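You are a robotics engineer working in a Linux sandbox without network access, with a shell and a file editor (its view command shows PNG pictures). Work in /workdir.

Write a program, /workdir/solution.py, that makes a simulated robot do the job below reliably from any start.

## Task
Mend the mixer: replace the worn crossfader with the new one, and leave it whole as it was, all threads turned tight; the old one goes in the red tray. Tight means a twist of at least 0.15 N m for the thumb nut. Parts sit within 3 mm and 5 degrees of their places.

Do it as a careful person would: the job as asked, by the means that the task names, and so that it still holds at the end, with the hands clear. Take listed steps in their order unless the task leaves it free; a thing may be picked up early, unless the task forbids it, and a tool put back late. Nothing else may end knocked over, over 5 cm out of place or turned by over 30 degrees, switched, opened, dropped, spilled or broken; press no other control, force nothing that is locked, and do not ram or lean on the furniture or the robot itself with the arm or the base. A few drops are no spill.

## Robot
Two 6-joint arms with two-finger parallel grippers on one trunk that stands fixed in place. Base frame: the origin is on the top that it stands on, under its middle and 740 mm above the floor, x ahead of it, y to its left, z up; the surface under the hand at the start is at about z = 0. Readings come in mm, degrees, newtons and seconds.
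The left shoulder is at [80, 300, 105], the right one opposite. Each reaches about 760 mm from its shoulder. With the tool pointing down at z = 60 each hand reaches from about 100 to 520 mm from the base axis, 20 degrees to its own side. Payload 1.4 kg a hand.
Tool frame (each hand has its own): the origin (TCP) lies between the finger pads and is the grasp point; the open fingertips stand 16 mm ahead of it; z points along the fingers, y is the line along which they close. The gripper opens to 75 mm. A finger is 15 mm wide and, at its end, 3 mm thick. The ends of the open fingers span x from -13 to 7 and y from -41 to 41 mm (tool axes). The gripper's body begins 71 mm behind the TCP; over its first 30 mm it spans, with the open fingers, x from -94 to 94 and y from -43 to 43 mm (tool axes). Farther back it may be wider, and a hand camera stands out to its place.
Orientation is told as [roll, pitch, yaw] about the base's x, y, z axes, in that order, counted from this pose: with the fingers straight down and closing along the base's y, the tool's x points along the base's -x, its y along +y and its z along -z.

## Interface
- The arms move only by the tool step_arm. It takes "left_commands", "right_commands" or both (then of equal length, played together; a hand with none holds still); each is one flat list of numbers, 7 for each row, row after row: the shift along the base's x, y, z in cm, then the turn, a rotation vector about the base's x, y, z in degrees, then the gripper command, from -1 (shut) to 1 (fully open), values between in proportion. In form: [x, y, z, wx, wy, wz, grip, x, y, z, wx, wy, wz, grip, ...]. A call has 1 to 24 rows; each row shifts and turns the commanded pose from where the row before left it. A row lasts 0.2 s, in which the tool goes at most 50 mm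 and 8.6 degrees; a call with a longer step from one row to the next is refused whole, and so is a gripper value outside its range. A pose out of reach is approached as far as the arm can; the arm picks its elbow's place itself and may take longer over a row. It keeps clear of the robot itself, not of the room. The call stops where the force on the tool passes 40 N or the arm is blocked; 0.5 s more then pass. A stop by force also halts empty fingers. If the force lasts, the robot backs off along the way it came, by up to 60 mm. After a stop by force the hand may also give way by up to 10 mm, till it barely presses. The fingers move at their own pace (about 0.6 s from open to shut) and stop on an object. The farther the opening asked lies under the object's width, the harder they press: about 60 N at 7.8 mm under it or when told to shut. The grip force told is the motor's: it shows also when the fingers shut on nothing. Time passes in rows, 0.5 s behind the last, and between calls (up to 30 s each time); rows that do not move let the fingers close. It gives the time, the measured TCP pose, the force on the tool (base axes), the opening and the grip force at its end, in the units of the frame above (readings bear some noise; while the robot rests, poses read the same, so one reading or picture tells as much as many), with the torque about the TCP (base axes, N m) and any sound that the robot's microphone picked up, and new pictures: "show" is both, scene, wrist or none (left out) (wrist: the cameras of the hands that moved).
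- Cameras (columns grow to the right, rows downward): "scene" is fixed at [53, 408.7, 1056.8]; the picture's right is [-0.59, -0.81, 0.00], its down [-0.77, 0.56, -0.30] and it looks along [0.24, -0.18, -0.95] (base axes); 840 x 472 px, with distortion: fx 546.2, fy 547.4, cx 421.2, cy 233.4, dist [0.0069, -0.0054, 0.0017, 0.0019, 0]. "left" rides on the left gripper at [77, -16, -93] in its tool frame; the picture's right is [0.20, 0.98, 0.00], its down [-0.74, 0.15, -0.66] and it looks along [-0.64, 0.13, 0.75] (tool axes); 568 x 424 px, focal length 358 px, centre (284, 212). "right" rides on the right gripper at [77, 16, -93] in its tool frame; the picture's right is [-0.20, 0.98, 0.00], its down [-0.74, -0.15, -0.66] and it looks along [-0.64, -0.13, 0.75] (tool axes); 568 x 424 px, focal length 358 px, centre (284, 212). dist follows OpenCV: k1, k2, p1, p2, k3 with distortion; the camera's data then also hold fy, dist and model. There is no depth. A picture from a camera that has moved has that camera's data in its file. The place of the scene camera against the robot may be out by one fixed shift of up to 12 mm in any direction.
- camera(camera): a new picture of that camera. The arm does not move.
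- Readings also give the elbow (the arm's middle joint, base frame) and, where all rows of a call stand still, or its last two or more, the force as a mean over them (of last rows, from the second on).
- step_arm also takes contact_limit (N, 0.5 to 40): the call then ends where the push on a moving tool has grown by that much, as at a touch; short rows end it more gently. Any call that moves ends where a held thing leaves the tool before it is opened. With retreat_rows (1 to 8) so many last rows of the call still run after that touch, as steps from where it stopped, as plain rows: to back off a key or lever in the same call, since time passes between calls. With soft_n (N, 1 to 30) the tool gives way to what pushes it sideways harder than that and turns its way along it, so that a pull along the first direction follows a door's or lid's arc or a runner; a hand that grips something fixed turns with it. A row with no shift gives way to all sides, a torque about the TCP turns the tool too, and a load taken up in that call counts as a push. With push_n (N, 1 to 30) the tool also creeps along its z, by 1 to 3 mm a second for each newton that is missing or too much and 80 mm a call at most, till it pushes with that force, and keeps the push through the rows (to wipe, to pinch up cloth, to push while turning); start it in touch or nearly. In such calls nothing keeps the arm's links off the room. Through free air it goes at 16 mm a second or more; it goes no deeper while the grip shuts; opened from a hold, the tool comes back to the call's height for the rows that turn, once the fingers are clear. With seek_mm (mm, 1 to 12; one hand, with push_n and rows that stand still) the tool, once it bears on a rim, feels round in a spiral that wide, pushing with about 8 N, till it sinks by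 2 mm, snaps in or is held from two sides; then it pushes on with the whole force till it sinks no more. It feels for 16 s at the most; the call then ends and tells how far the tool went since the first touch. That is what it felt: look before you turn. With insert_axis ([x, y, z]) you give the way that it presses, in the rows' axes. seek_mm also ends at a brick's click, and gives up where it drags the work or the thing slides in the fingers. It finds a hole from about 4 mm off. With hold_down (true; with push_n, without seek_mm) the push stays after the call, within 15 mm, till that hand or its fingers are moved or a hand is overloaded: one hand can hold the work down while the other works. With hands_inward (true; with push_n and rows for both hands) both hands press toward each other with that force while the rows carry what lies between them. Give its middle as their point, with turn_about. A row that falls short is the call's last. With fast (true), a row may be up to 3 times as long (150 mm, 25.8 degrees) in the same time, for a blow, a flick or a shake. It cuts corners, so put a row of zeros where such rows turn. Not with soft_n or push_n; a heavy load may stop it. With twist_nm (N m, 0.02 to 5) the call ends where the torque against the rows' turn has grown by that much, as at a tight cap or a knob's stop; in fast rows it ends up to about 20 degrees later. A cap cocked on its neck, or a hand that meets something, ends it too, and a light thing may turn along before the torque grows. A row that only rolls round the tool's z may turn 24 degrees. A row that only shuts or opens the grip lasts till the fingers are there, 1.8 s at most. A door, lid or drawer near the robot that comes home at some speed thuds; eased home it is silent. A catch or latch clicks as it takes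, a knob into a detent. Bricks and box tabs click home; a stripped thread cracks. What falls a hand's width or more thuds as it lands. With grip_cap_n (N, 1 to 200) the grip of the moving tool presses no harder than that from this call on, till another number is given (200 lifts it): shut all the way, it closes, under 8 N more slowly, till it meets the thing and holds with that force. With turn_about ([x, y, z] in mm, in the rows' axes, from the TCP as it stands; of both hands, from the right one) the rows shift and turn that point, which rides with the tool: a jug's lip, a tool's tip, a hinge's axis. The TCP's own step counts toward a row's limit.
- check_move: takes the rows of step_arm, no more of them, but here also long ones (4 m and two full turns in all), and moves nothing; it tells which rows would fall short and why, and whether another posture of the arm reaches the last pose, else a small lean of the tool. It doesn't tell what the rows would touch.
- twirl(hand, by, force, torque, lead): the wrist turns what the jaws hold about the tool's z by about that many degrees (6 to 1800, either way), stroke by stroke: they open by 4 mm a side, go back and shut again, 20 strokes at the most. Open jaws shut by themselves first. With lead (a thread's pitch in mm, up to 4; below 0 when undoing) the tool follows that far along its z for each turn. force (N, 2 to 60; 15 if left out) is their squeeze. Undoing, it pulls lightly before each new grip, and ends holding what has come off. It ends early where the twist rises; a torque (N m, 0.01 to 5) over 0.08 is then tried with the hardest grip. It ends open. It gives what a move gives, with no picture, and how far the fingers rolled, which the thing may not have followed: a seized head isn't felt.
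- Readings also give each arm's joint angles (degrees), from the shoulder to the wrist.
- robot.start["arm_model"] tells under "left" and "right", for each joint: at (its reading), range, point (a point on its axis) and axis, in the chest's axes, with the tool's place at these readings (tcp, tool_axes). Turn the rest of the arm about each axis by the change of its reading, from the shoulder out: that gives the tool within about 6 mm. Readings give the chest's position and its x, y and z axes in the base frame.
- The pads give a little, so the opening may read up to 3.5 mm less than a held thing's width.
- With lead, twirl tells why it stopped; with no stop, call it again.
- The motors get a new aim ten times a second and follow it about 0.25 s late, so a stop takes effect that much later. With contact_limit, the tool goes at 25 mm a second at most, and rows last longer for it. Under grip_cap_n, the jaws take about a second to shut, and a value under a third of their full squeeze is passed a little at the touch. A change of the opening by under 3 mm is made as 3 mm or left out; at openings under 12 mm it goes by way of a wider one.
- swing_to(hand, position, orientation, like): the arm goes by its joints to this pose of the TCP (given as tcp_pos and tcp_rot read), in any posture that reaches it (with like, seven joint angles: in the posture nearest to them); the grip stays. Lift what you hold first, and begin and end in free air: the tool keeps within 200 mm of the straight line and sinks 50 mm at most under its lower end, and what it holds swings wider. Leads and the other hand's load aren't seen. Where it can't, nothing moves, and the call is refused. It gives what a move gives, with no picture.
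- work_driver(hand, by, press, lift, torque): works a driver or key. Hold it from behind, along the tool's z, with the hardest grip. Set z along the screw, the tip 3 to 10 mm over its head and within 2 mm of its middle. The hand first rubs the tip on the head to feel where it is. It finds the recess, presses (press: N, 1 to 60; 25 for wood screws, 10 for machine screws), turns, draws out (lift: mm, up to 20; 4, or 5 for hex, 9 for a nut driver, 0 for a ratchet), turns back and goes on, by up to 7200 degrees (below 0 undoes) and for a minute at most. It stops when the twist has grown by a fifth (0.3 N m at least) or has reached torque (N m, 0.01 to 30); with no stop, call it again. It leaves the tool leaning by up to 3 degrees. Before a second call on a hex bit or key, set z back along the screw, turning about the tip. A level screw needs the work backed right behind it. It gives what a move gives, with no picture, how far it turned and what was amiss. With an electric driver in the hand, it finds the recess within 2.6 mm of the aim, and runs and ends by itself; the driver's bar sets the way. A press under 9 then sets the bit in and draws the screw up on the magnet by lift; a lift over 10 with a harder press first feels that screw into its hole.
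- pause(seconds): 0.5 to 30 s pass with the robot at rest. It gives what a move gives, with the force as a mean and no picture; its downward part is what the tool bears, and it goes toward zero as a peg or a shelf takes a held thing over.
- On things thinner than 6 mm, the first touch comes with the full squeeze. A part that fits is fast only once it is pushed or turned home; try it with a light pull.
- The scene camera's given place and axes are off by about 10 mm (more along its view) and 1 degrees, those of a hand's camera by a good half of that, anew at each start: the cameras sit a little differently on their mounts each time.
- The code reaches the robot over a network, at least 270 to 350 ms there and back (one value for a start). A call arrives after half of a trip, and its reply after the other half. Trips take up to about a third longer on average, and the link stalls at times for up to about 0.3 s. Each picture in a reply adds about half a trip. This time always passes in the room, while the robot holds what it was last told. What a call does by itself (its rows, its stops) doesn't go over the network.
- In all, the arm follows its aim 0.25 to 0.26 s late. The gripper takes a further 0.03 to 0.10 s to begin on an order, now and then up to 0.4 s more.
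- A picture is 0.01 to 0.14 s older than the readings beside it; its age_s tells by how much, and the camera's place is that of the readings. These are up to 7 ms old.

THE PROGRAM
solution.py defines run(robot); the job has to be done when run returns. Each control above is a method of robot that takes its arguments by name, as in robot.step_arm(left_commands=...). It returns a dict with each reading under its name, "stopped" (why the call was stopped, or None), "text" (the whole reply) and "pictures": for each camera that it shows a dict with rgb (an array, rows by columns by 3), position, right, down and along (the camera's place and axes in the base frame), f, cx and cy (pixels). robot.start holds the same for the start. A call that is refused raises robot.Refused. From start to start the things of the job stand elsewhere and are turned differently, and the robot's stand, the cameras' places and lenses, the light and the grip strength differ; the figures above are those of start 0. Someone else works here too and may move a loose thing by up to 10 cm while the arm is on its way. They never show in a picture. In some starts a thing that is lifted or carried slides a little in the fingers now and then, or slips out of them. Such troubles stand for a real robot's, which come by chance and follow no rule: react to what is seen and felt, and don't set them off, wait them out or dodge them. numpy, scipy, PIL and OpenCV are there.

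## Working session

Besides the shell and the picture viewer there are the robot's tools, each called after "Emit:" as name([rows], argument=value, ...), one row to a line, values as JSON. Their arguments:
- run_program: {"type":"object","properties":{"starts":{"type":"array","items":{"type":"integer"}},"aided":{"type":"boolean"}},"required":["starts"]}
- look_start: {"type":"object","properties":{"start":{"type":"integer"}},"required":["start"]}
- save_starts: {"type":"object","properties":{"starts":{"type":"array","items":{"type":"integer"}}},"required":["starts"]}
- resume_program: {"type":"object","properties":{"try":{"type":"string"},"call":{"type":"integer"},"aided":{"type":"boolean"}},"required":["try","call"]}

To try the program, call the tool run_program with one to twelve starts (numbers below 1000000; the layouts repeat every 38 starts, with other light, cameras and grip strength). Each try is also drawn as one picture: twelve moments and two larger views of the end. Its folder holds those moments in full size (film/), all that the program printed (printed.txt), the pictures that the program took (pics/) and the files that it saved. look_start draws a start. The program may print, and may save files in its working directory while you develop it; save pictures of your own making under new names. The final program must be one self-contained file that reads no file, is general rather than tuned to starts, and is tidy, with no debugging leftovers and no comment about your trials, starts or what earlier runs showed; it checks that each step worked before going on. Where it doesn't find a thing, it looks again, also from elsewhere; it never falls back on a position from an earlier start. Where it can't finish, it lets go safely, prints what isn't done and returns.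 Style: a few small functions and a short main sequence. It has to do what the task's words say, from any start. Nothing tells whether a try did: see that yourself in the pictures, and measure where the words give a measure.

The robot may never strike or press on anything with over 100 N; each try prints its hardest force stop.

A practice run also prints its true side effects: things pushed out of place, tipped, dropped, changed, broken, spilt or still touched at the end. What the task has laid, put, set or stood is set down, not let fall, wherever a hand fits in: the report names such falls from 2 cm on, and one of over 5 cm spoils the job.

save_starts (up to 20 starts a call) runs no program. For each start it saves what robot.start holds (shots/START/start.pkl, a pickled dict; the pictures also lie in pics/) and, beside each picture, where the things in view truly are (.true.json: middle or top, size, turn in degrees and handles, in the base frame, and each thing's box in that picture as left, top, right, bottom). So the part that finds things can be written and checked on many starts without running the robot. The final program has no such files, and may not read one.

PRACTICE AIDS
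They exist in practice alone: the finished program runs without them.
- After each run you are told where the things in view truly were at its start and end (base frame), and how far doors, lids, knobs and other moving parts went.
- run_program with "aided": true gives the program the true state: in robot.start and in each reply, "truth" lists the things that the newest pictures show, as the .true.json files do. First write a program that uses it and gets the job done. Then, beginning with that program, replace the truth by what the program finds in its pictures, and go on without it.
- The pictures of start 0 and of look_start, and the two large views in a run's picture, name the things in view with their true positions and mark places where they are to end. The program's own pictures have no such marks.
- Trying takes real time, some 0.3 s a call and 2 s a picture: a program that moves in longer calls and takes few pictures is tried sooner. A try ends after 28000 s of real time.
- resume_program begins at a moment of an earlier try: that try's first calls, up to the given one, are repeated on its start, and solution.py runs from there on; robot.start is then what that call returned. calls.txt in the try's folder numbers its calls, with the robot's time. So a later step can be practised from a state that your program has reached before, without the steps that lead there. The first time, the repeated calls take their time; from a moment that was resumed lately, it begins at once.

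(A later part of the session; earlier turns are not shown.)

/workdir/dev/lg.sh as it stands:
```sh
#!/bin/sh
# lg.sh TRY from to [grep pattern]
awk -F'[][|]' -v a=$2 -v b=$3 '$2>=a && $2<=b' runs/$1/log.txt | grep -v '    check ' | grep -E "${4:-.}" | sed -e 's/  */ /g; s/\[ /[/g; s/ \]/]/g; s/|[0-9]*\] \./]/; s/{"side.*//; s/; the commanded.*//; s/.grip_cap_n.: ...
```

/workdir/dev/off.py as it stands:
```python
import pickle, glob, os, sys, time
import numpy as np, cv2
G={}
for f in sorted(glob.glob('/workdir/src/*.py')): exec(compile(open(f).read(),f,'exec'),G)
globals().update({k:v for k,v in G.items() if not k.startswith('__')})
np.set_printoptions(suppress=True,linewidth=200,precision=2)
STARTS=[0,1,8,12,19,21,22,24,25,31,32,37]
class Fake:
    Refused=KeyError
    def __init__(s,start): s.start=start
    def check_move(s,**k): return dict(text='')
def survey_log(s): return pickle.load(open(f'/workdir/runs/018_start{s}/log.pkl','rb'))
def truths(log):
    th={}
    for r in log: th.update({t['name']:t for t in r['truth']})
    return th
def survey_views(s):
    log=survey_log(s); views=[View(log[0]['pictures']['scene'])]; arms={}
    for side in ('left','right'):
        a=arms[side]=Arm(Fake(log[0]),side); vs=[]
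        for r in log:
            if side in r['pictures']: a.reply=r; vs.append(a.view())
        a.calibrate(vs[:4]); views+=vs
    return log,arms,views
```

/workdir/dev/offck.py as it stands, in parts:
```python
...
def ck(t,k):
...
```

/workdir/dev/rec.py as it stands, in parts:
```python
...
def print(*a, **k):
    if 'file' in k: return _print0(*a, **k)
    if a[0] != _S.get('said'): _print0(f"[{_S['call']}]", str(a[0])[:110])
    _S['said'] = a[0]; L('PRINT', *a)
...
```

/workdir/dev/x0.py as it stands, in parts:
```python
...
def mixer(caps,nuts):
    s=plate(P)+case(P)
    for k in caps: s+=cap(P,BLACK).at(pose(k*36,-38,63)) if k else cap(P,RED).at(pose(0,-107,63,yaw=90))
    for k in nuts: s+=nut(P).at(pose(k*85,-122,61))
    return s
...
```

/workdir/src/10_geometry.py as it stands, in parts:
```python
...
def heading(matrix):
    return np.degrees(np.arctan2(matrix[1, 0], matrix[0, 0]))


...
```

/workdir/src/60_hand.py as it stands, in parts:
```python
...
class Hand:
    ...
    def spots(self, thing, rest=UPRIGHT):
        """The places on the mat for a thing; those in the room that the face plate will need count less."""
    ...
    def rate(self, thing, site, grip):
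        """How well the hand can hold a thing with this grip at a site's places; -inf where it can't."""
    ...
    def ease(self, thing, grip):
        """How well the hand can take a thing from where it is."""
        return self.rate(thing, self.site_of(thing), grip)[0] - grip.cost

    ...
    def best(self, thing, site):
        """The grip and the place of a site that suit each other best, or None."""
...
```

```bash
cd /workdir && W=200 sh dev/lg.sh 038_start61 65 73; echo; W=200 sh dev/lg.sh 038_start67 48 54; echo;  W=200 sh dev/lg.sh 038_start64 52 57; cat dev/show.py; diff <(grep -n "def crossfader" -A14 tmp/src_ctx8/50_things.py) <(grep -n "def crossfader" -A14 src/50_things.py)
```

```text
[65|184] plan new crossfader w7.8 lean37 to [238.9 218.9 1.4] roll 57->-99
[67] l 24 d [-36. -13.1 55.] [38.4 11.3 -88.8] -> [220.9 257.2 126.8] [-2. 36.4 -121.7] gap 26.1 F [0.8 0.9 0.8] Tz 0.03 
[68] l 12 d [0.1 -0.3 -42.4] [0. 0. 0.] -> [220.7 258.1 83.9] [-2.6 36.8 -122.6] gap 26.1 F [0.3 -0.2 0.6] Tz 0.0 PIC 
[68|211] find new crossfader 1 (array([253.3, 299.9, 11.9]), 149, np.float64(-0.0))
[68|211] locate new crossfader at [253.3 299.9 11.9] up [0. -1. -0.] hd 149 truth []
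[69] l 14 d [5.5 -6.4 -41.9] [0.6 0.4 0.2] -> [225.9 251.3 42.2] [-3.4 37. -123.] gap 26.1 F [0. 0. -0.1] Tz 0.02 PIC 
[69|216] track new crossfader True q=0.44 moved [4. -3.4 0.4 0.2 0.4 -0.2] miss [31.4 45.1 -29.8]
[70] l 13 d [11.2 10.5 -19.7] [0.2 0.3 -0.1] -> [236.9 261.6 22.5] [-3.8 37.1 -123.4] gap 26.1 F [1.3 -0.2 0.] Tz 0.0 PIC 
[70|220] track new crossfader True q=0.47 moved [1.5 -0.4 -1.8 0.3 0.6 -1.] miss [21.9 34.4 -11.9]
[71] l 11 d [1.1 0. -1.6] [0.3 0.6 -1.] -> [237.7 261.7 21.] [-4.9 36.8 -124.9] gap 26.1 F [-0.7 -0.6 0.3] Tz 0.01 PIC 
[71|224] track new crossfader True q=0.46 moved [0.3 0.8 1. 0.1 0.1 -0.5] miss [21.4 35.1 -9.4]
[72] l 11 d [0.4 0.9 0.8] [0.1 -0.1 -0.7] -> [238.9 262.4 21.7] [-4.7 37.1 -125.6] gap 26.1 F [-1. -0.1 0.3] Tz 0.0 PIC 
[72|228] track new crossfader True q=0.47 moved [0.8 0.6 -0. 0. 0.2 -1.1] miss [21. 35. -10.1]
[73] l 1 d [0. 0. 0.] [0. 0. 0.] -> [238.9 262.4 21.7] [-4.7 37.1 -125.6] gap 0.0 F [1.1 -0.2 0.5] Tz 0.03 {cap200} 
[73|229] PRINT Trouble: the fingers missed the new crossfader.

[48|161] plan new crossfader w7.8 lean37 to [299.2 301.3 1.4] roll -76->79
[50] l 24 d [-22.6 20.7 56.2] [-49.9 8.9 83.7] -> [289.6 327. 127.2] [-3.6 36.5 118.] gap 26.1 F [1.3 -1.3 -0.3] Tz -0.01 
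[51] l 12 d [0.3 0.3 -42.4] [0. 0. 0.] -> [289.8 327.3 84.6] [-3.6 36.7 118.] gap 26.1 F [0.8 1. -0.9] Tz 0.0 PIC 
[51|188] find new crossfader 1 (array([295.3, 304.6, 1.8]), 29, np.float64(0.0))
[51|188] locate new crossfader at [295.3 304.6 1.8] up [-0. -1. 0.] hd 29 truth []
[52] l 16 d [-21.1 25.7 -52.6] [-1.7 2.6 -1.2] -> [269.1 353.1 32.3] [0. 37. 119.] gap 26.1 F [0.6 -0.3 0.5] Tz -0.03 PIC 
[52|195] track new crossfader True q=0.67 moved [-3.6 -2.4 -3.5 0.4 -0.7 -0.6] miss [22.6 -50.9 -34.]
[53] l 13 d [3.4 -15.7 -23.7] [0.3 -0.6 -0.7] -> [273.5 342.8 14.4] [-1.6 36.5 118.] gap 26.1 F [-4.2 3.3 8.6] Tz 0.36 PIC 
[53|199] track new crossfader True q=0.66 moved [0.8 -2.4 0.5 0.1 -0.1 -0.] miss [18.9 -43. -15.6]
[54] l 11 d [-0.6 -7.8 -5.2] [-0.6 0.2 -0.6] -> [274.5 342.4 12.1] [-2. 35.6 117.9] gap 25.8 F [-6.7 4.2 16.] Tz 0.65 PIC 
[54|202] track new crossfader True q=0.64 moved [0.3 -0.1 -0.5 0. -0. 0.] miss [18.2 -42.8 -13.8]
[54|202] PRINT Trouble: the fingers do not get around the new crossfader.

[52|164] plan new crossfader w7.8 lean37 to [358.7 459.2 1.4] roll 62->-2
[54] l 24 d [-10. -31.9 59.8] [19.4 33.6 -83.] -> [286.8 393.7 124.7] [0. 34.9 -70.1] gap 26.2 F [-1.4 0.7 -0.4] Tz 0.03 
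[55] l 14 d [2.1 -2.2 -41.2] [1.1 1.9 -3.8] -> [288.7 392.1 84.4] [-1.6 36.7 -75.5] gap 26.2 F [-0.3 -0.6 -1.2] Tz -0.04 PIC 
[55|189] find new crossfader 1 (array([272.7, 428.5, 10.3]), -164, np.float64(-0.0))
[55|189] locate new crossfader at [272.7 428.5 10.3] up [0. -1. -0.] hd -164 truth []
[56] l 14 d [-0.1 -16.4 -44.] [0.3 0.5 0.3] -> [290.1 384.2 70.5] [-0.3 40.2 -75.1] gap 26.2 F [-2.4 1. 16.5] Tz -0.08 PIC 
[56|195] track new crossfader True q=0.70 moved [0.9 -1.4 -8.1 -0. -0.1 0.1] miss [-16.4 42.9 -68.3]
[57] l 15 d [-8.9 4.6 -56.2] [-3.5 0.5 0.7] -> [286.3 388.5 73.6] [-1.3 41.1 -76.5] gap 26.2 F [-1.5 0.6 4.7] Tz -0.1 PIC STOP stopped in row 5 (left hand): the force on the tool passed its limit at 4
[57|197] PRINT Trouble: stopped in row 5 (left hand): the force on the tool passed its limit at 47 N (the readings are from after the stop)
"""show.py TRY scale cols calls... : overlays of recorded fits -> tmp/o.png"""
import sys; sys.path.insert(0,'/workdir/dev')
from off import *
def load(f):
    d=pickle.load(open(f,'rb')); rgb=cv2.imdecode(d['rgb'],1)
    d['view']=View(dict(rgb=rgb,f=d['lens'][0],fy=d['lens'][1],cx=d['centre'][0]+.5,cy=d['centre'][1]+.5),d['camera'])
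    d['shape']=Shape(*d['shape']); d['others']=[(Shape(*o),p) for o,p in d['others']]; return d
def draw(d,sc,places=None):
    v=d['view']; im=cv2.resize(np.clip(255*(v.rgb/255)**.75,0,255).astype(np.uint8),None,fx=sc,fy=sc,interpolation=cv2.INTER_CUBIC if sc>1 else cv2.INTER_AREA)
    for p,c in places or ((d['guess'],(0,120,255)),(d['place'],(255,255,0))):
        e=Edges(v,d['shape'],p,d['others'],30)
        for u in v.pixels(apply(p,e.points)): cv2.circle(im,tuple(((u+.5)*sc-.5).round().astype(int).tolist()),0 if sc<1.5 else 1,c,-1)
    return im
if __name__=='__main__':
    t,sc,cols=sys.argv[1],float(sys.argv[2]),int(sys.argv[3]); ims=[]
    for c in sys.argv[4:]:
        tt,c=c.split(':') if ':' in c else (t,c)
        n,_,tag=c.partition('_')
        for f in sorted(glob.glob(f'/workdir/runs/{tt}/fits/{int(n):04d}_{tag}*.pkl')):
            d=load(f); im=draw(d,sc); cv2.putText(im,f"{os.path.basename(f)[:-4]} q{d['q']:.2f}",(4,14),0,.5,(255,0,255),1); ims.append(im)
    ims+=[ims[0]*0]*(-len(ims)%cols)
    cv2.imwrite('/workdir/tmp/o.png',np.vstack([np.hstack(ims[i:i+cols]) for i in range(0,len(ims),cols)])[...,::-1])
1,15c1,15
< 84:def crossfader(name, colour, tint):
< 85-    """Its grips: upright across its width, lying across its height, and lying by its lever."""
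< 86-    shape = fader_shape(colour)
< 87-    ways = grips((0, 0, 9), HALF_TURNS, 19.1) + grips((0, 19.5, 7.5), [90], 7.8, [37], inv(LYING))
< 88-    for x, yaw in ((17, 0), (-17, 180)):
< 89-        ways += grips((x, 0, 5), [yaw], 21.4, frame=inv(LYING))
< 90-        ways += grips((x, 0, 10), [yaw], 23.5, range(-24, 25, 8), inv(LYING), (14, -14, 19, -19, 24, -24))
< 91-    return Thing(name, (84, 20, 22), shape=shape, hued=shape, tint=tint, grips=ways, seat=pose(0, -107, 35),
< 92-                 entry=16, rests=(UPRIGHT, LYING), slip=(2, 0.1, 2, 0.05, 2, 0.05))
< 93-
< 94-
< 95-def red_tray():
< 96-    return Thing("red tray", (150, 110, 25), shape=tray_shape(), tint=RED)
< 97-
< 98-
---
> 122:def crossfader(name, colour, tint):
> 123-    """Upright it is gripped across its width, on its side by its lever or across its height."""
> 124-    size = (84, 20, 22)
> 125-    lying = inv(rolled(size, 90))
> 126-    ways = grips((0, 19.5, 7.5), [90], 7.8, [37], lying)
> 127-    for x, yaw in ((17, 0), (-17, 180)):
> 128-        ways += grips((x, 0, 5), [yaw], 21.4, frame=lying)
> 129-        ways += grips((x, 0, 10), [yaw], 23.5, range(-24, 25, 8), lying, (14, -14, 19, -19, 24, -24))
> 130-    return Thing(name, size, shape=fader_shape(colour), tint=tint, tones=("plain", "hues"), rolls=(0, 90), short=8,
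> 131-                 grips=grips((0, 0, 9), HALF_TURNS, 19.1), side_grips=ways, seat=pose(0, -107, 35), entry=16,
> 132-                 slip=(2, 0.1, 2, 0.05, 2, 0.05))
> 133-
> 134-
> 135-def red_tray():
> 136-    return Thing("red tray", (150, 110, 25), shape=tray_shape(), tint=RED)
```

```bash
cd /workdir && grep -n "^LYING\|LYING =" tmp/src_ctx8/*.py; python3 dev/show.py 038_start61 0.9 3 69 72 038_start67:52 038_start67:54 038_start64:56 038_start64:66
```

```text
tmp/src_ctx8/50_things.py:6:LYING = pose(0, -11, 10, roll=-90)
```

View /workdir/tmp/o.png

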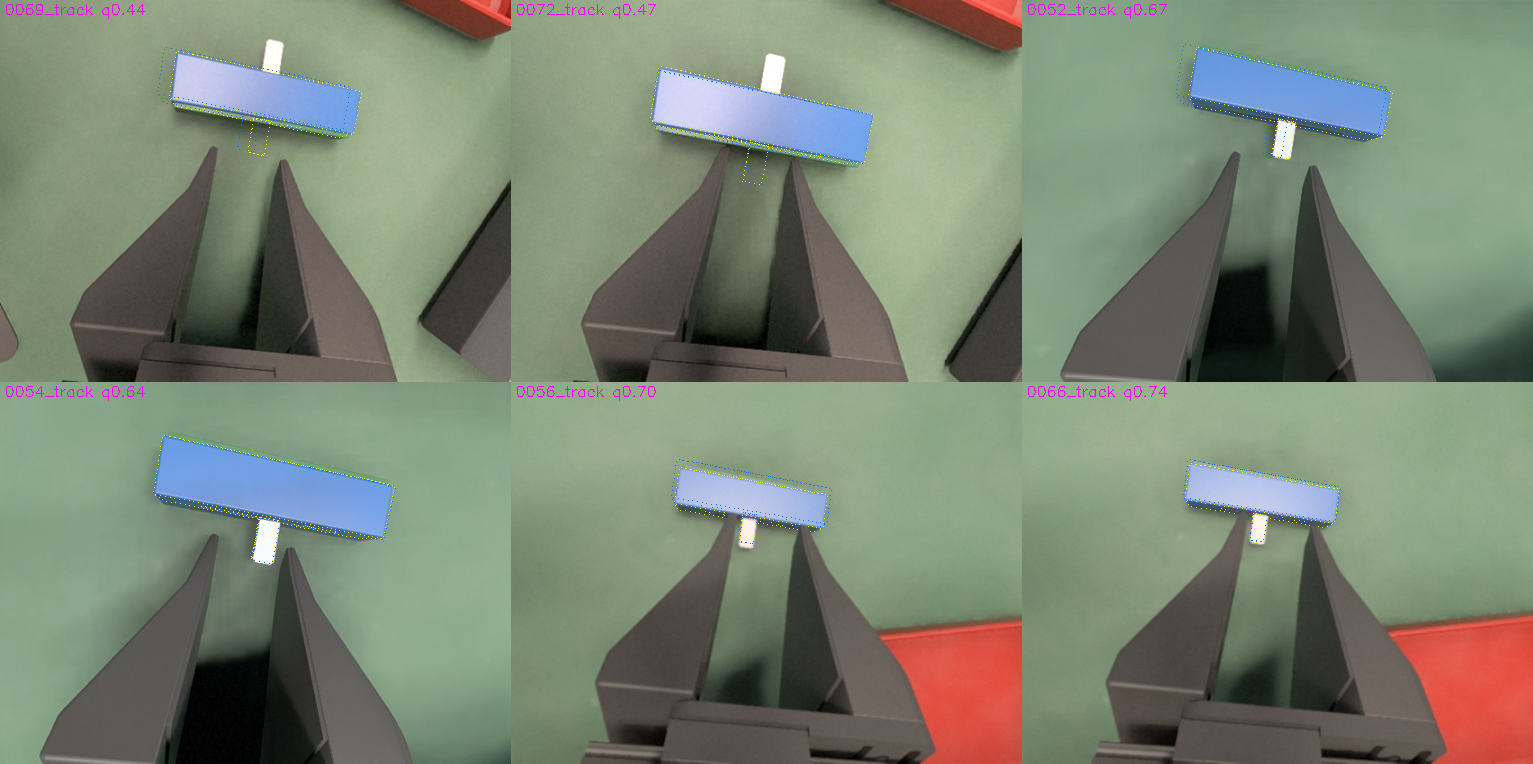

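```bash
cd /workdir && ls runs/038_start67/film | head -20; ls runs/038_start67; sed -n 50,56p runs/038_start67/calls.txt | cut -c1-300; cat tmp/mo.py
```

```text
00_0s.png
01_22s.png
02_44s.png
03_61s.png
04_85s.png
05_126s.png
06_152s.png
07_188s.png
08_231s.png
09_300s.png
10_359s.png
11_412s.png
calls.txt
ck00.pkl
film
film.png
finds
fits
log.txt
pics
printed.txt
solution.py
50 185.0 s step_arm
51 188.3 s step_arm
52 194.7 s step_arm
53 198.6 s step_arm
54 202.2 s step_arm
55 203.8 s step_arm
56 205.8 s step_arm
import sys, cv2, numpy as np
# usage: mo.py out scale cols files...
out=sys.argv[1]; sc=float(sys.argv[2]); cols=int(sys.argv[3]); fs=sys.argv[4:]
ims=[]
for f in fs:
    im=cv2.imread(f); im=cv2.resize(im,(int(568*sc),int(424*sc)),interpolation=cv2.INTER_CUBIC if sc>1 else cv2.INTER_AREA)
    cv2.putText(im,f.split('/')[-1][:-4],(4,14),0,.5,(0,255,255),1); ims.append(im)
while len(ims)%cols: ims.append(ims[0]*0)
cv2.imwrite(out,np.vstack([np.hstack(ims[k:k+cols]) for k in range(0,len(ims),cols)]))
```

View /workdir/runs/038_start67/film.png

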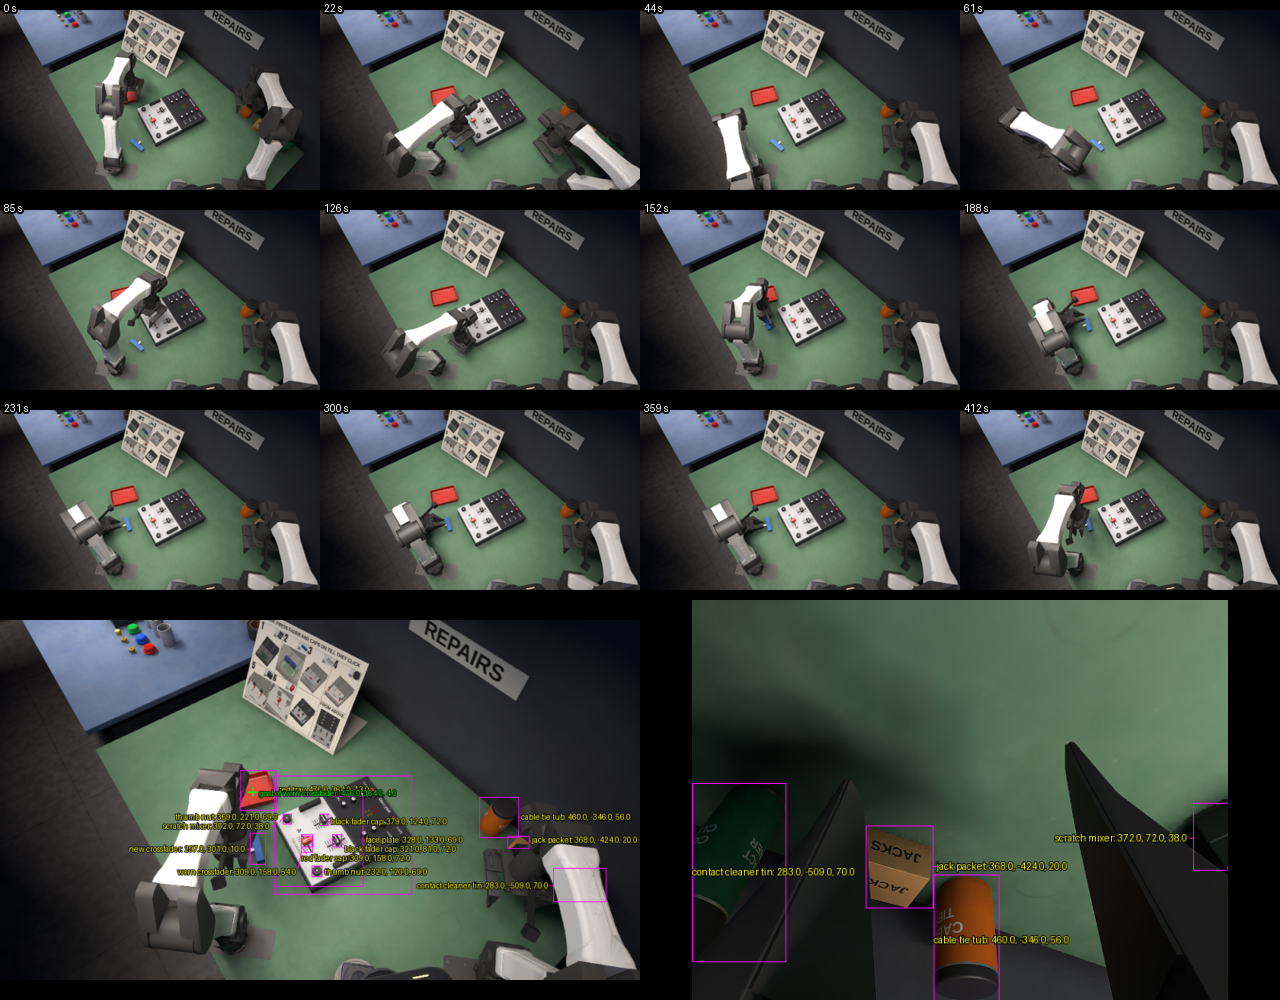

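```bash
cd /workdir && W=150 sh dev/lg.sh 038_start56 0 300 'plan|PRINT|SURVEY|locate' | head -30; echo; W=200 sh dev/lg.sh 038_start58 650 668; W=200 sh dev/lg.sh 038_start58 0 668 'right cap' | head; cat dev/offck.py
```

```text
[19|85] locate mixer at [382. 148.2 6.9] up [-0. 0.1 1.] hd -131 truth []
[19|85] SURVEY left [('mixer', array([382. , 148.2]), -131), ('red tray', array([420.9, 441.5]), 43), ('new crossfader', array([261.2, -13.8]), 129)]
[23|85] plan new crossfader w7.8 lean37 to [160. -38.5 1.4] roll 54->16
[26|114] locate new crossfader at [258.4 -5.3 7.1] up [-0. -1. -0.] hd 129 truth []
[32|130] plan new crossfader w7.8 lean37 to [160. -38.5 1.4] roll 53->16
[42|150] locate new crossfader at [161.8 -50.1 12.2] up [0. 0. 1.] hd -179 truth []
[46|150] plan left cap w13.5 lean0 to [260. 360. 0.] roll 106->-36
[59|183] plan left cap w13.5 lean0 to [260. 360. 0.] roll 106->-36
[72|209] locate left cap at [261.1 359.8 -0.] up [-0. 0. 1.] hd 60 truth []
[76|209] plan right cap w13.5 lean0 to [180. 80. 0.] roll -71->-14
[86|235] plan right cap w13.5 lean0 to [180. 80. 0.] roll -71->-14
[99|258] locate right cap at [181.6 77.7 -1.] up [-0. 0. 1.] hd 135 truth []
[103|258] plan red cap w13.5 lean0 to [460. 320. 0.] roll 19->44
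[115|289] plan red cap w13.5 lean0 to [460. 320. 0.] roll 19->44
[128|311] locate red cap at [460.8 320.2 -1.4] up [0. 0. 1.] hd -44 truth []
[132|311] plan left nut w23.4 lean0 to [260. 440. 0.] roll -16->-21
[178|519] plan left nut w23.4 lean0 to [260. 440. 0.] roll -16->-21
[191|540] locate left nut at [260.9 440.6 -2.] up [-0. 0. 1.] hd -90 truth []
[195|540] plan right nut w23.4 lean0 to [120. 40. 0.] roll -75->11
[242|754] plan right nut w23.4 lean0 to [120. 40. 0.] roll -76->11
[255|778] locate right nut at [119.8 39.4 0.] up [-0. -0. 1.] hd 90 truth []
[257|778] PRINT Trouble: there is no way to move the face plate.
[259|786] PRINT Trouble: there is no way to move the face plate.
[261|792] PRINT Trouble: there is no way to move the face plate.
[263|797] PRINT Trouble: there is no way to move the face plate.
[265|802] PRINT Trouble: there is no way to move the face plate.
[267|807] PRINT Trouble: there is no way to move the face plate.
[272|820] PRINT Not done: lift off the face plate, scrap the worn crossfader, press on the new crossfader, lay on the face plate, screw on the left nu

[650] l 5 d [0.3 -1.3 -0.5] [-0.7 0.1 -0.3] -> [180.6 140.3 82.1] [0. -9.9 -118.6] gap 41.4 F [0.3 1.8 -0.9] Tz 0.01 PIC 
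[650|1819] find right cap 1 (array([177.5, 140. , -0.9]), 152, np.float64(1.0))
[650|1819] locate right cap at [177.5 140. -0.9] up [0. 0. 1.] hd 152 truth []
[651] l 13 d [-1.7 2.1 -44.2] [-0.1 0. 0.3] -> [178.5 143.6 37.2] [-0.2 -9.9 -118.1] gap 41.4 F [-1.6 1.2 -1.1] Tz 0.02 
[652] l 1 d [0. 0. -5.] [0. 0. 0.] -> [179.6 141.6 35.1] [0.1 -10.1 -118.1] gap 41.4 F [-0.8 0. 0.9] Tz 0.06 
[653] l 1 d [0. 0. -5.] [0.2 0.2 0.] -> [179.4 142.3 29.2] [0. -10.1 -118.1] gap 41.4 F [-1.5 0.9 -0.1] Tz -0.01 
[654] l 1 d [0. 0. -5.] [0.2 0. 0.] -> [179.5 142.2 24.9] [-0.2 -9.7 -118.2] gap 41.4 F [-0.3 -0.5 0.] Tz -0.02 
[655] l 1 d [0. 0. -5.] [-0.1 0.1 0.] -> [178.6 142.4 19.2] [-0.4 -10. -118.1] gap 41.4 F [-1.2 0.1 -0.7] Tz 0.04 
[656] l 1 d [0. 0. -5.] [0. -0.2 0.1] -> [179.3 141.8 17.8] [-0.3 -10. -118.1] gap 41.6 F [-2. -0.6 5.3] Tz 0.02 
[657] l 1 d [0. 0. -5.] [0. -0.1 0.] -> [179.3 141.8 17.6] [-0.3 -10. -118.1] gap 41.6 F [-0.3 -0.9 10.4] Tz 0.0 
[658] l 3 d [0.8 -1.8 16.4] [-0.3 0.1 -0.1] -> [178.5 141.9 22.1] [-0.6 -9.8 -118.2] gap 41.4 F [-0.7 0.7 -0.5] Tz 0.0 
[658|1832] feel_level right cap level 0.5
[659] l 11 d [1.2 2.7 7.1] [-0.5 -0.4 -0.] -> [180.7 144.5 31.1] [0.3 -10.3 -118.2] gap 41.4 F [0.4 0.4 0.4] Tz 0.01 PIC 
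[659|1835] track right cap False q=0.02 moved [-2. -6.4 0. 0. -0. -0.1] miss [-2.9 -3.7 -30.6]
[659|1835] PRINT Trouble: the right cap is not where it was.
[660] l 1 d [0. 0. 0.] [0. 0. 0.] -> [180.7 144.5 31.1] [0.3 -10.3 -118.2] gap 41.4 F [-0.1 0. -0.3] Tz -0.02 
[661] l 6 d [-0.1 0.1 50.] [0. 0. 0.] -> [180.4 145. 78.5] [0.1 -10.2 -118.3] gap 41.4 F [0.7 0.1 -0.8] Tz -0.03 PIC 
[665|1839] plan right cap w23.4 lean10 to [352.6 43.9 62.5] roll 61->-4
[667] l 17 d [-1.3 -1.7 2.8] [0.2 0. 0.1] -> [179.4 142.4 83.9] [0.3 -10.1 -118.1] gap 41.4 F [0.6 -1. 0.] Tz 0.02 PIC 
[667|1845] find right cap 1 (array([77.2, 219.8, 7.5]), -178, np.float64(0.0))
[667|1845] locate right cap at [77.2 219.8 7.5] up [0. -1. 0.] hd -178 truth []
[667|1845] PRINT Trouble: there is no way to move the right cap.
[668] l 1 d [0. 0. 0.] [0. 0. 0.] -> [179.3 142.4 83.9] [0.3 -10.1 -118.2] gap 41.4 F [0.3 0.5 0.] Tz -0.03 
[105|270] STEP 2 pull_off right cap 
[107|270] plan right cap w23.4 lean10 to [180. 120. 0.] roll -4->60
[110|287] track right cap True q=0.77 moved [-2.8 1.5 -0.1 0. 0.1 -0.] miss [0.3 0.1 -83.4]
[111|291] track right cap True q=0.75 moved [0.8 0.5 -0.1 -0. -0.1 0.] miss [5.6 -4. -46.6]
[112|295] track right cap True q=0.71 moved [0.1 -0.1 -0.1 -0.1 -0. -0.] miss [2.1 -2.1 -21.3]
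[118|301] plan right cap w23.4 lean10 to [180. 140. 0.] roll -4->63
[121|311] inspect right cap q=0.45 moved [0.3 0.5 -0.1 0. -0. -0.]
[131|325] find right cap 1 (array([178.1, 139.9, -0.9]), 151, np.float64(1.0))
[131|325] locate right cap at [178.1 139.9 -0.9] up [0. 0. 1.] hd 151 truth []
[643|1809] STEP 13 press_on right cap 
"""offline checkpoint loader: hand, helper, tray, fader = ck(TRY, step)"""
import sys; sys.path.insert(0,'/workdir/dev')
from off import *
def ck(t,k):
    d=pickle.load(open(f'/workdir/runs/{t}/ck{k:02d}.pkl','rb')); robot=Fake(pickle.load(open('/workdir/shots/0/start.pkl','rb')))
    arms=[Arm(robot,s) for s in (d['side'],'left' if d['side']=='right' else 'right')]
    mixer,tray,fader=Mixer(),red_tray(),crossfader("new crossfader",BLUE,BLUE); al=[mixer,tray,fader,mixer.fader,mixer.plate,*mixer.nuts,*mixer.caps]
    for th,p,r in zip(al,d['places'],d['raised']): th.place,th.raised=p,r
    things=[al[i] for i in d['loose']]; mixer.parts=[al[i] for i in d['parts']]; hands=[]
    for a,b,h in zip(arms,arms[::-1],d['hands']):
        a.mount=h['mount']; bench=Bench.__new__(Bench); bench.things,bench.fixtures=things,robot_parts(a,b); xx,yy=np.meshgrid(*[np.arange(360)*5]*2); bench.cells=np.dstack([xx-600,yy-900,0*xx]); bench.mat,bench.open=h['mat'].astype(np.float32),h['open'].astype(np.float32)
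        hands.append(Hand(a,bench,mixer))
    hands[0].helper,hands[1].helper=hands[::-1]
    for th,l in zip(al,d.get("lost",[])): th.lost=l
    return hands[0],hands[1],tray,fader
def why(h,th,g,site=None):
    site=site or h.site_of(th); tools=h.tools(th,site,g); sl=[h.arm.slack(pose(z=l)@tools).min() for l in (0,20,45,75)]; pts=apply(tools,hand_points(g.width+PLAY))
    return f"w{g.width} lean{g.lean} slack {np.round(sl)} down {tools[0,0,2,2]:.2f} room {h.bench.room(pts,[th,site.host]).min():.0f} body {h.bench.room(pts[...,16:,:],[th]).min():.0f} low {pts[...,4:,2].min():.0f} rate {h.rate(th,site,g)[0]:.0f}"
```

```bash
cd /workdir && python3 dev/show.py 038_start58 0.9 2 659 && cp tmp/o.png tmp/o1.png && ls runs/038_start58/pics | tail -8 && python3 tmp/mo.py tmp/o.png 0.9 3 $(ls runs/038_start58/pics/*left.png | tail -5 | head -4) tmp/o1.png; W=200 sh dev/lg.sh 038_start58 643 650; cat tmp/m1.py | head -30
```

```text
742_left.json
742_left.png
744_left.json
744_left.png
746_left.json
746_left.png
749_left.json
749_left.png
[643] l 6 d [0.1 -0.1 50.] [0. 0. 0.] -> [389.2 105. 126.3] [-1.3 -10.1 -36.6] gap 41.4 F [-1.3 2.2 -0.2] Tz -0.02 PIC 
[643|1809] STEP 13 press_on right cap 
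[647|1809] plan right cap w23.4 lean10 to [352.6 43.9 62.5] roll 62->-4
[649] l 24 d [-209.8 37.8 -44.7] [1.1 -0.2 -81.6] -> [180.8 142.1 81.9] [-0.3 -9.4 -118.3] gap 41.4 F [0.5 0.2 -0.1] Tz -0.05 
[650] l 5 d [0.3 -1.3 -0.5] [-0.7 0.1 -0.3] -> [180.6 140.3 82.1] [0. -9.9 -118.6] gap 41.4 F [0.3 1.8 -0.9] Tz 0.01 PIC 
[650|1819] find right cap 1 (array([177.5, 140. , -0.9]), 152, np.float64(1.0))
[650|1819] locate right cap at [177.5 140. -0.9] up [0. 0. 1.] hd 152 truth []
import sys; sys.path.insert(0,'/workdir/dev')
from offck import *
def mapimg(h,sc=2):
    b=h.bench; im=np.zeros((360,360,3),np.uint8); im[b.open>0]=(90,90,90); im[b.mat>0]=(60,140,60); im[b.mat>30]=(80,180,80)
    im=cv2.resize(im,None,fx=sc,fy=sc,interpolation=cv2.INTER_NEAREST)
    P=lambda p:tuple((((np.asarray(p)[:2]-b.CORNER)/5+.5)*sc).astype(int).tolist())
    for t in b.things+b.fixtures:
        c=apply(t.place,oblong(0,0,0,*t.size[:2])); cv2.polylines(im,[np.array([P(x) for x in c])],True,(255,255,0) if t in b.things else (0,128,255),1)
    return im,P
if __name__=='__main__':
    ims=[]
    for a in sys.argv[1:]:
        t,k=a.split(':'); h,he,tray,f=ck(t,int(k)); im,P=mapimg(h)
        ims.append(np.rot90(im[40:680,60:560].transpose(1,0,2),2).copy())
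    cv2.imwrite('/workdir/tmp/o.png',np.hstack(ims))
```

View /workdir/tmp/o.png

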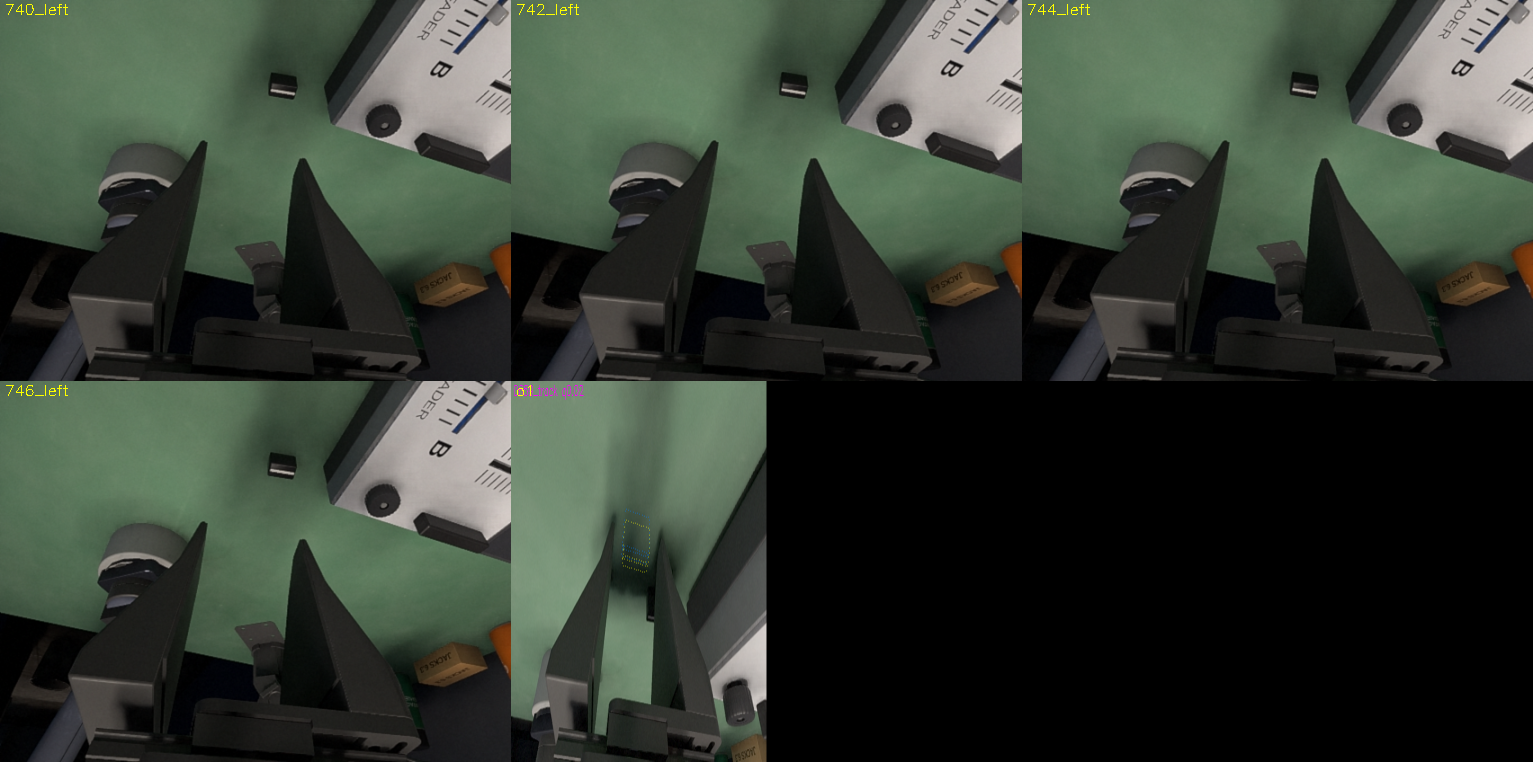

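```bash
cd /workdir && python3 tmp/m1.py 038_start56:1 038_start56:6 && cat > tmp/q1.py <<'EOF'
import sys; sys.path.insert(0,'/workdir/dev')
from offck import *
for k in range(0,7):
    h,he,tray,f=ck('038_start56',k); p=h.mixer.plate; s=h.spots(p); b=h.best(p,s)
    print(k,len(s.places), None if b is None else (b[1][:2,3],round(heading(b[1])),b[0].lean, round(h.rate(p,s,b[0]).max()), round(h.ease(p,b[0]))))
EOF
python3 tmp/q1.py; W=200 sh dev/lg.sh 038_start56 255 258; grep -a "check" runs/038_start56/log.txt | tail -3 | cut -c1-200
```

```text
0 0 None
1 0 None
2 0 None
3 0 None
4 0 None
5 0 None
6 0 None
[255] l 6 d [0.1 -0.6 50.] [0. 0. 0.] -> [120.8 40. 66.3] [0. 0.1 -90.2] gap 41.6 F [0.6 0.3 -1.] Tz 0.02 PIC 
[255|778] find right nut 1 (array([119.8, 39.4, 0.]), 90, np.float64(1.0))
[255|778] locate right nut at [119.8 39.4 0.] up [-0. -0. 1.] hd 90 truth []
[257|778] STEP 6 lift_off face plate 
[257|778] PRINT Trouble: there is no way to move the face plate.
[258] l 1 d [0.5 -0.1 -2.3] [0.3 0.1 -0.1] -> [120.7 39.5 66.3] [0. 0. -90.3] gap 41.6 F [-0.4 0.5 -0.1] Tz 0.01 
```

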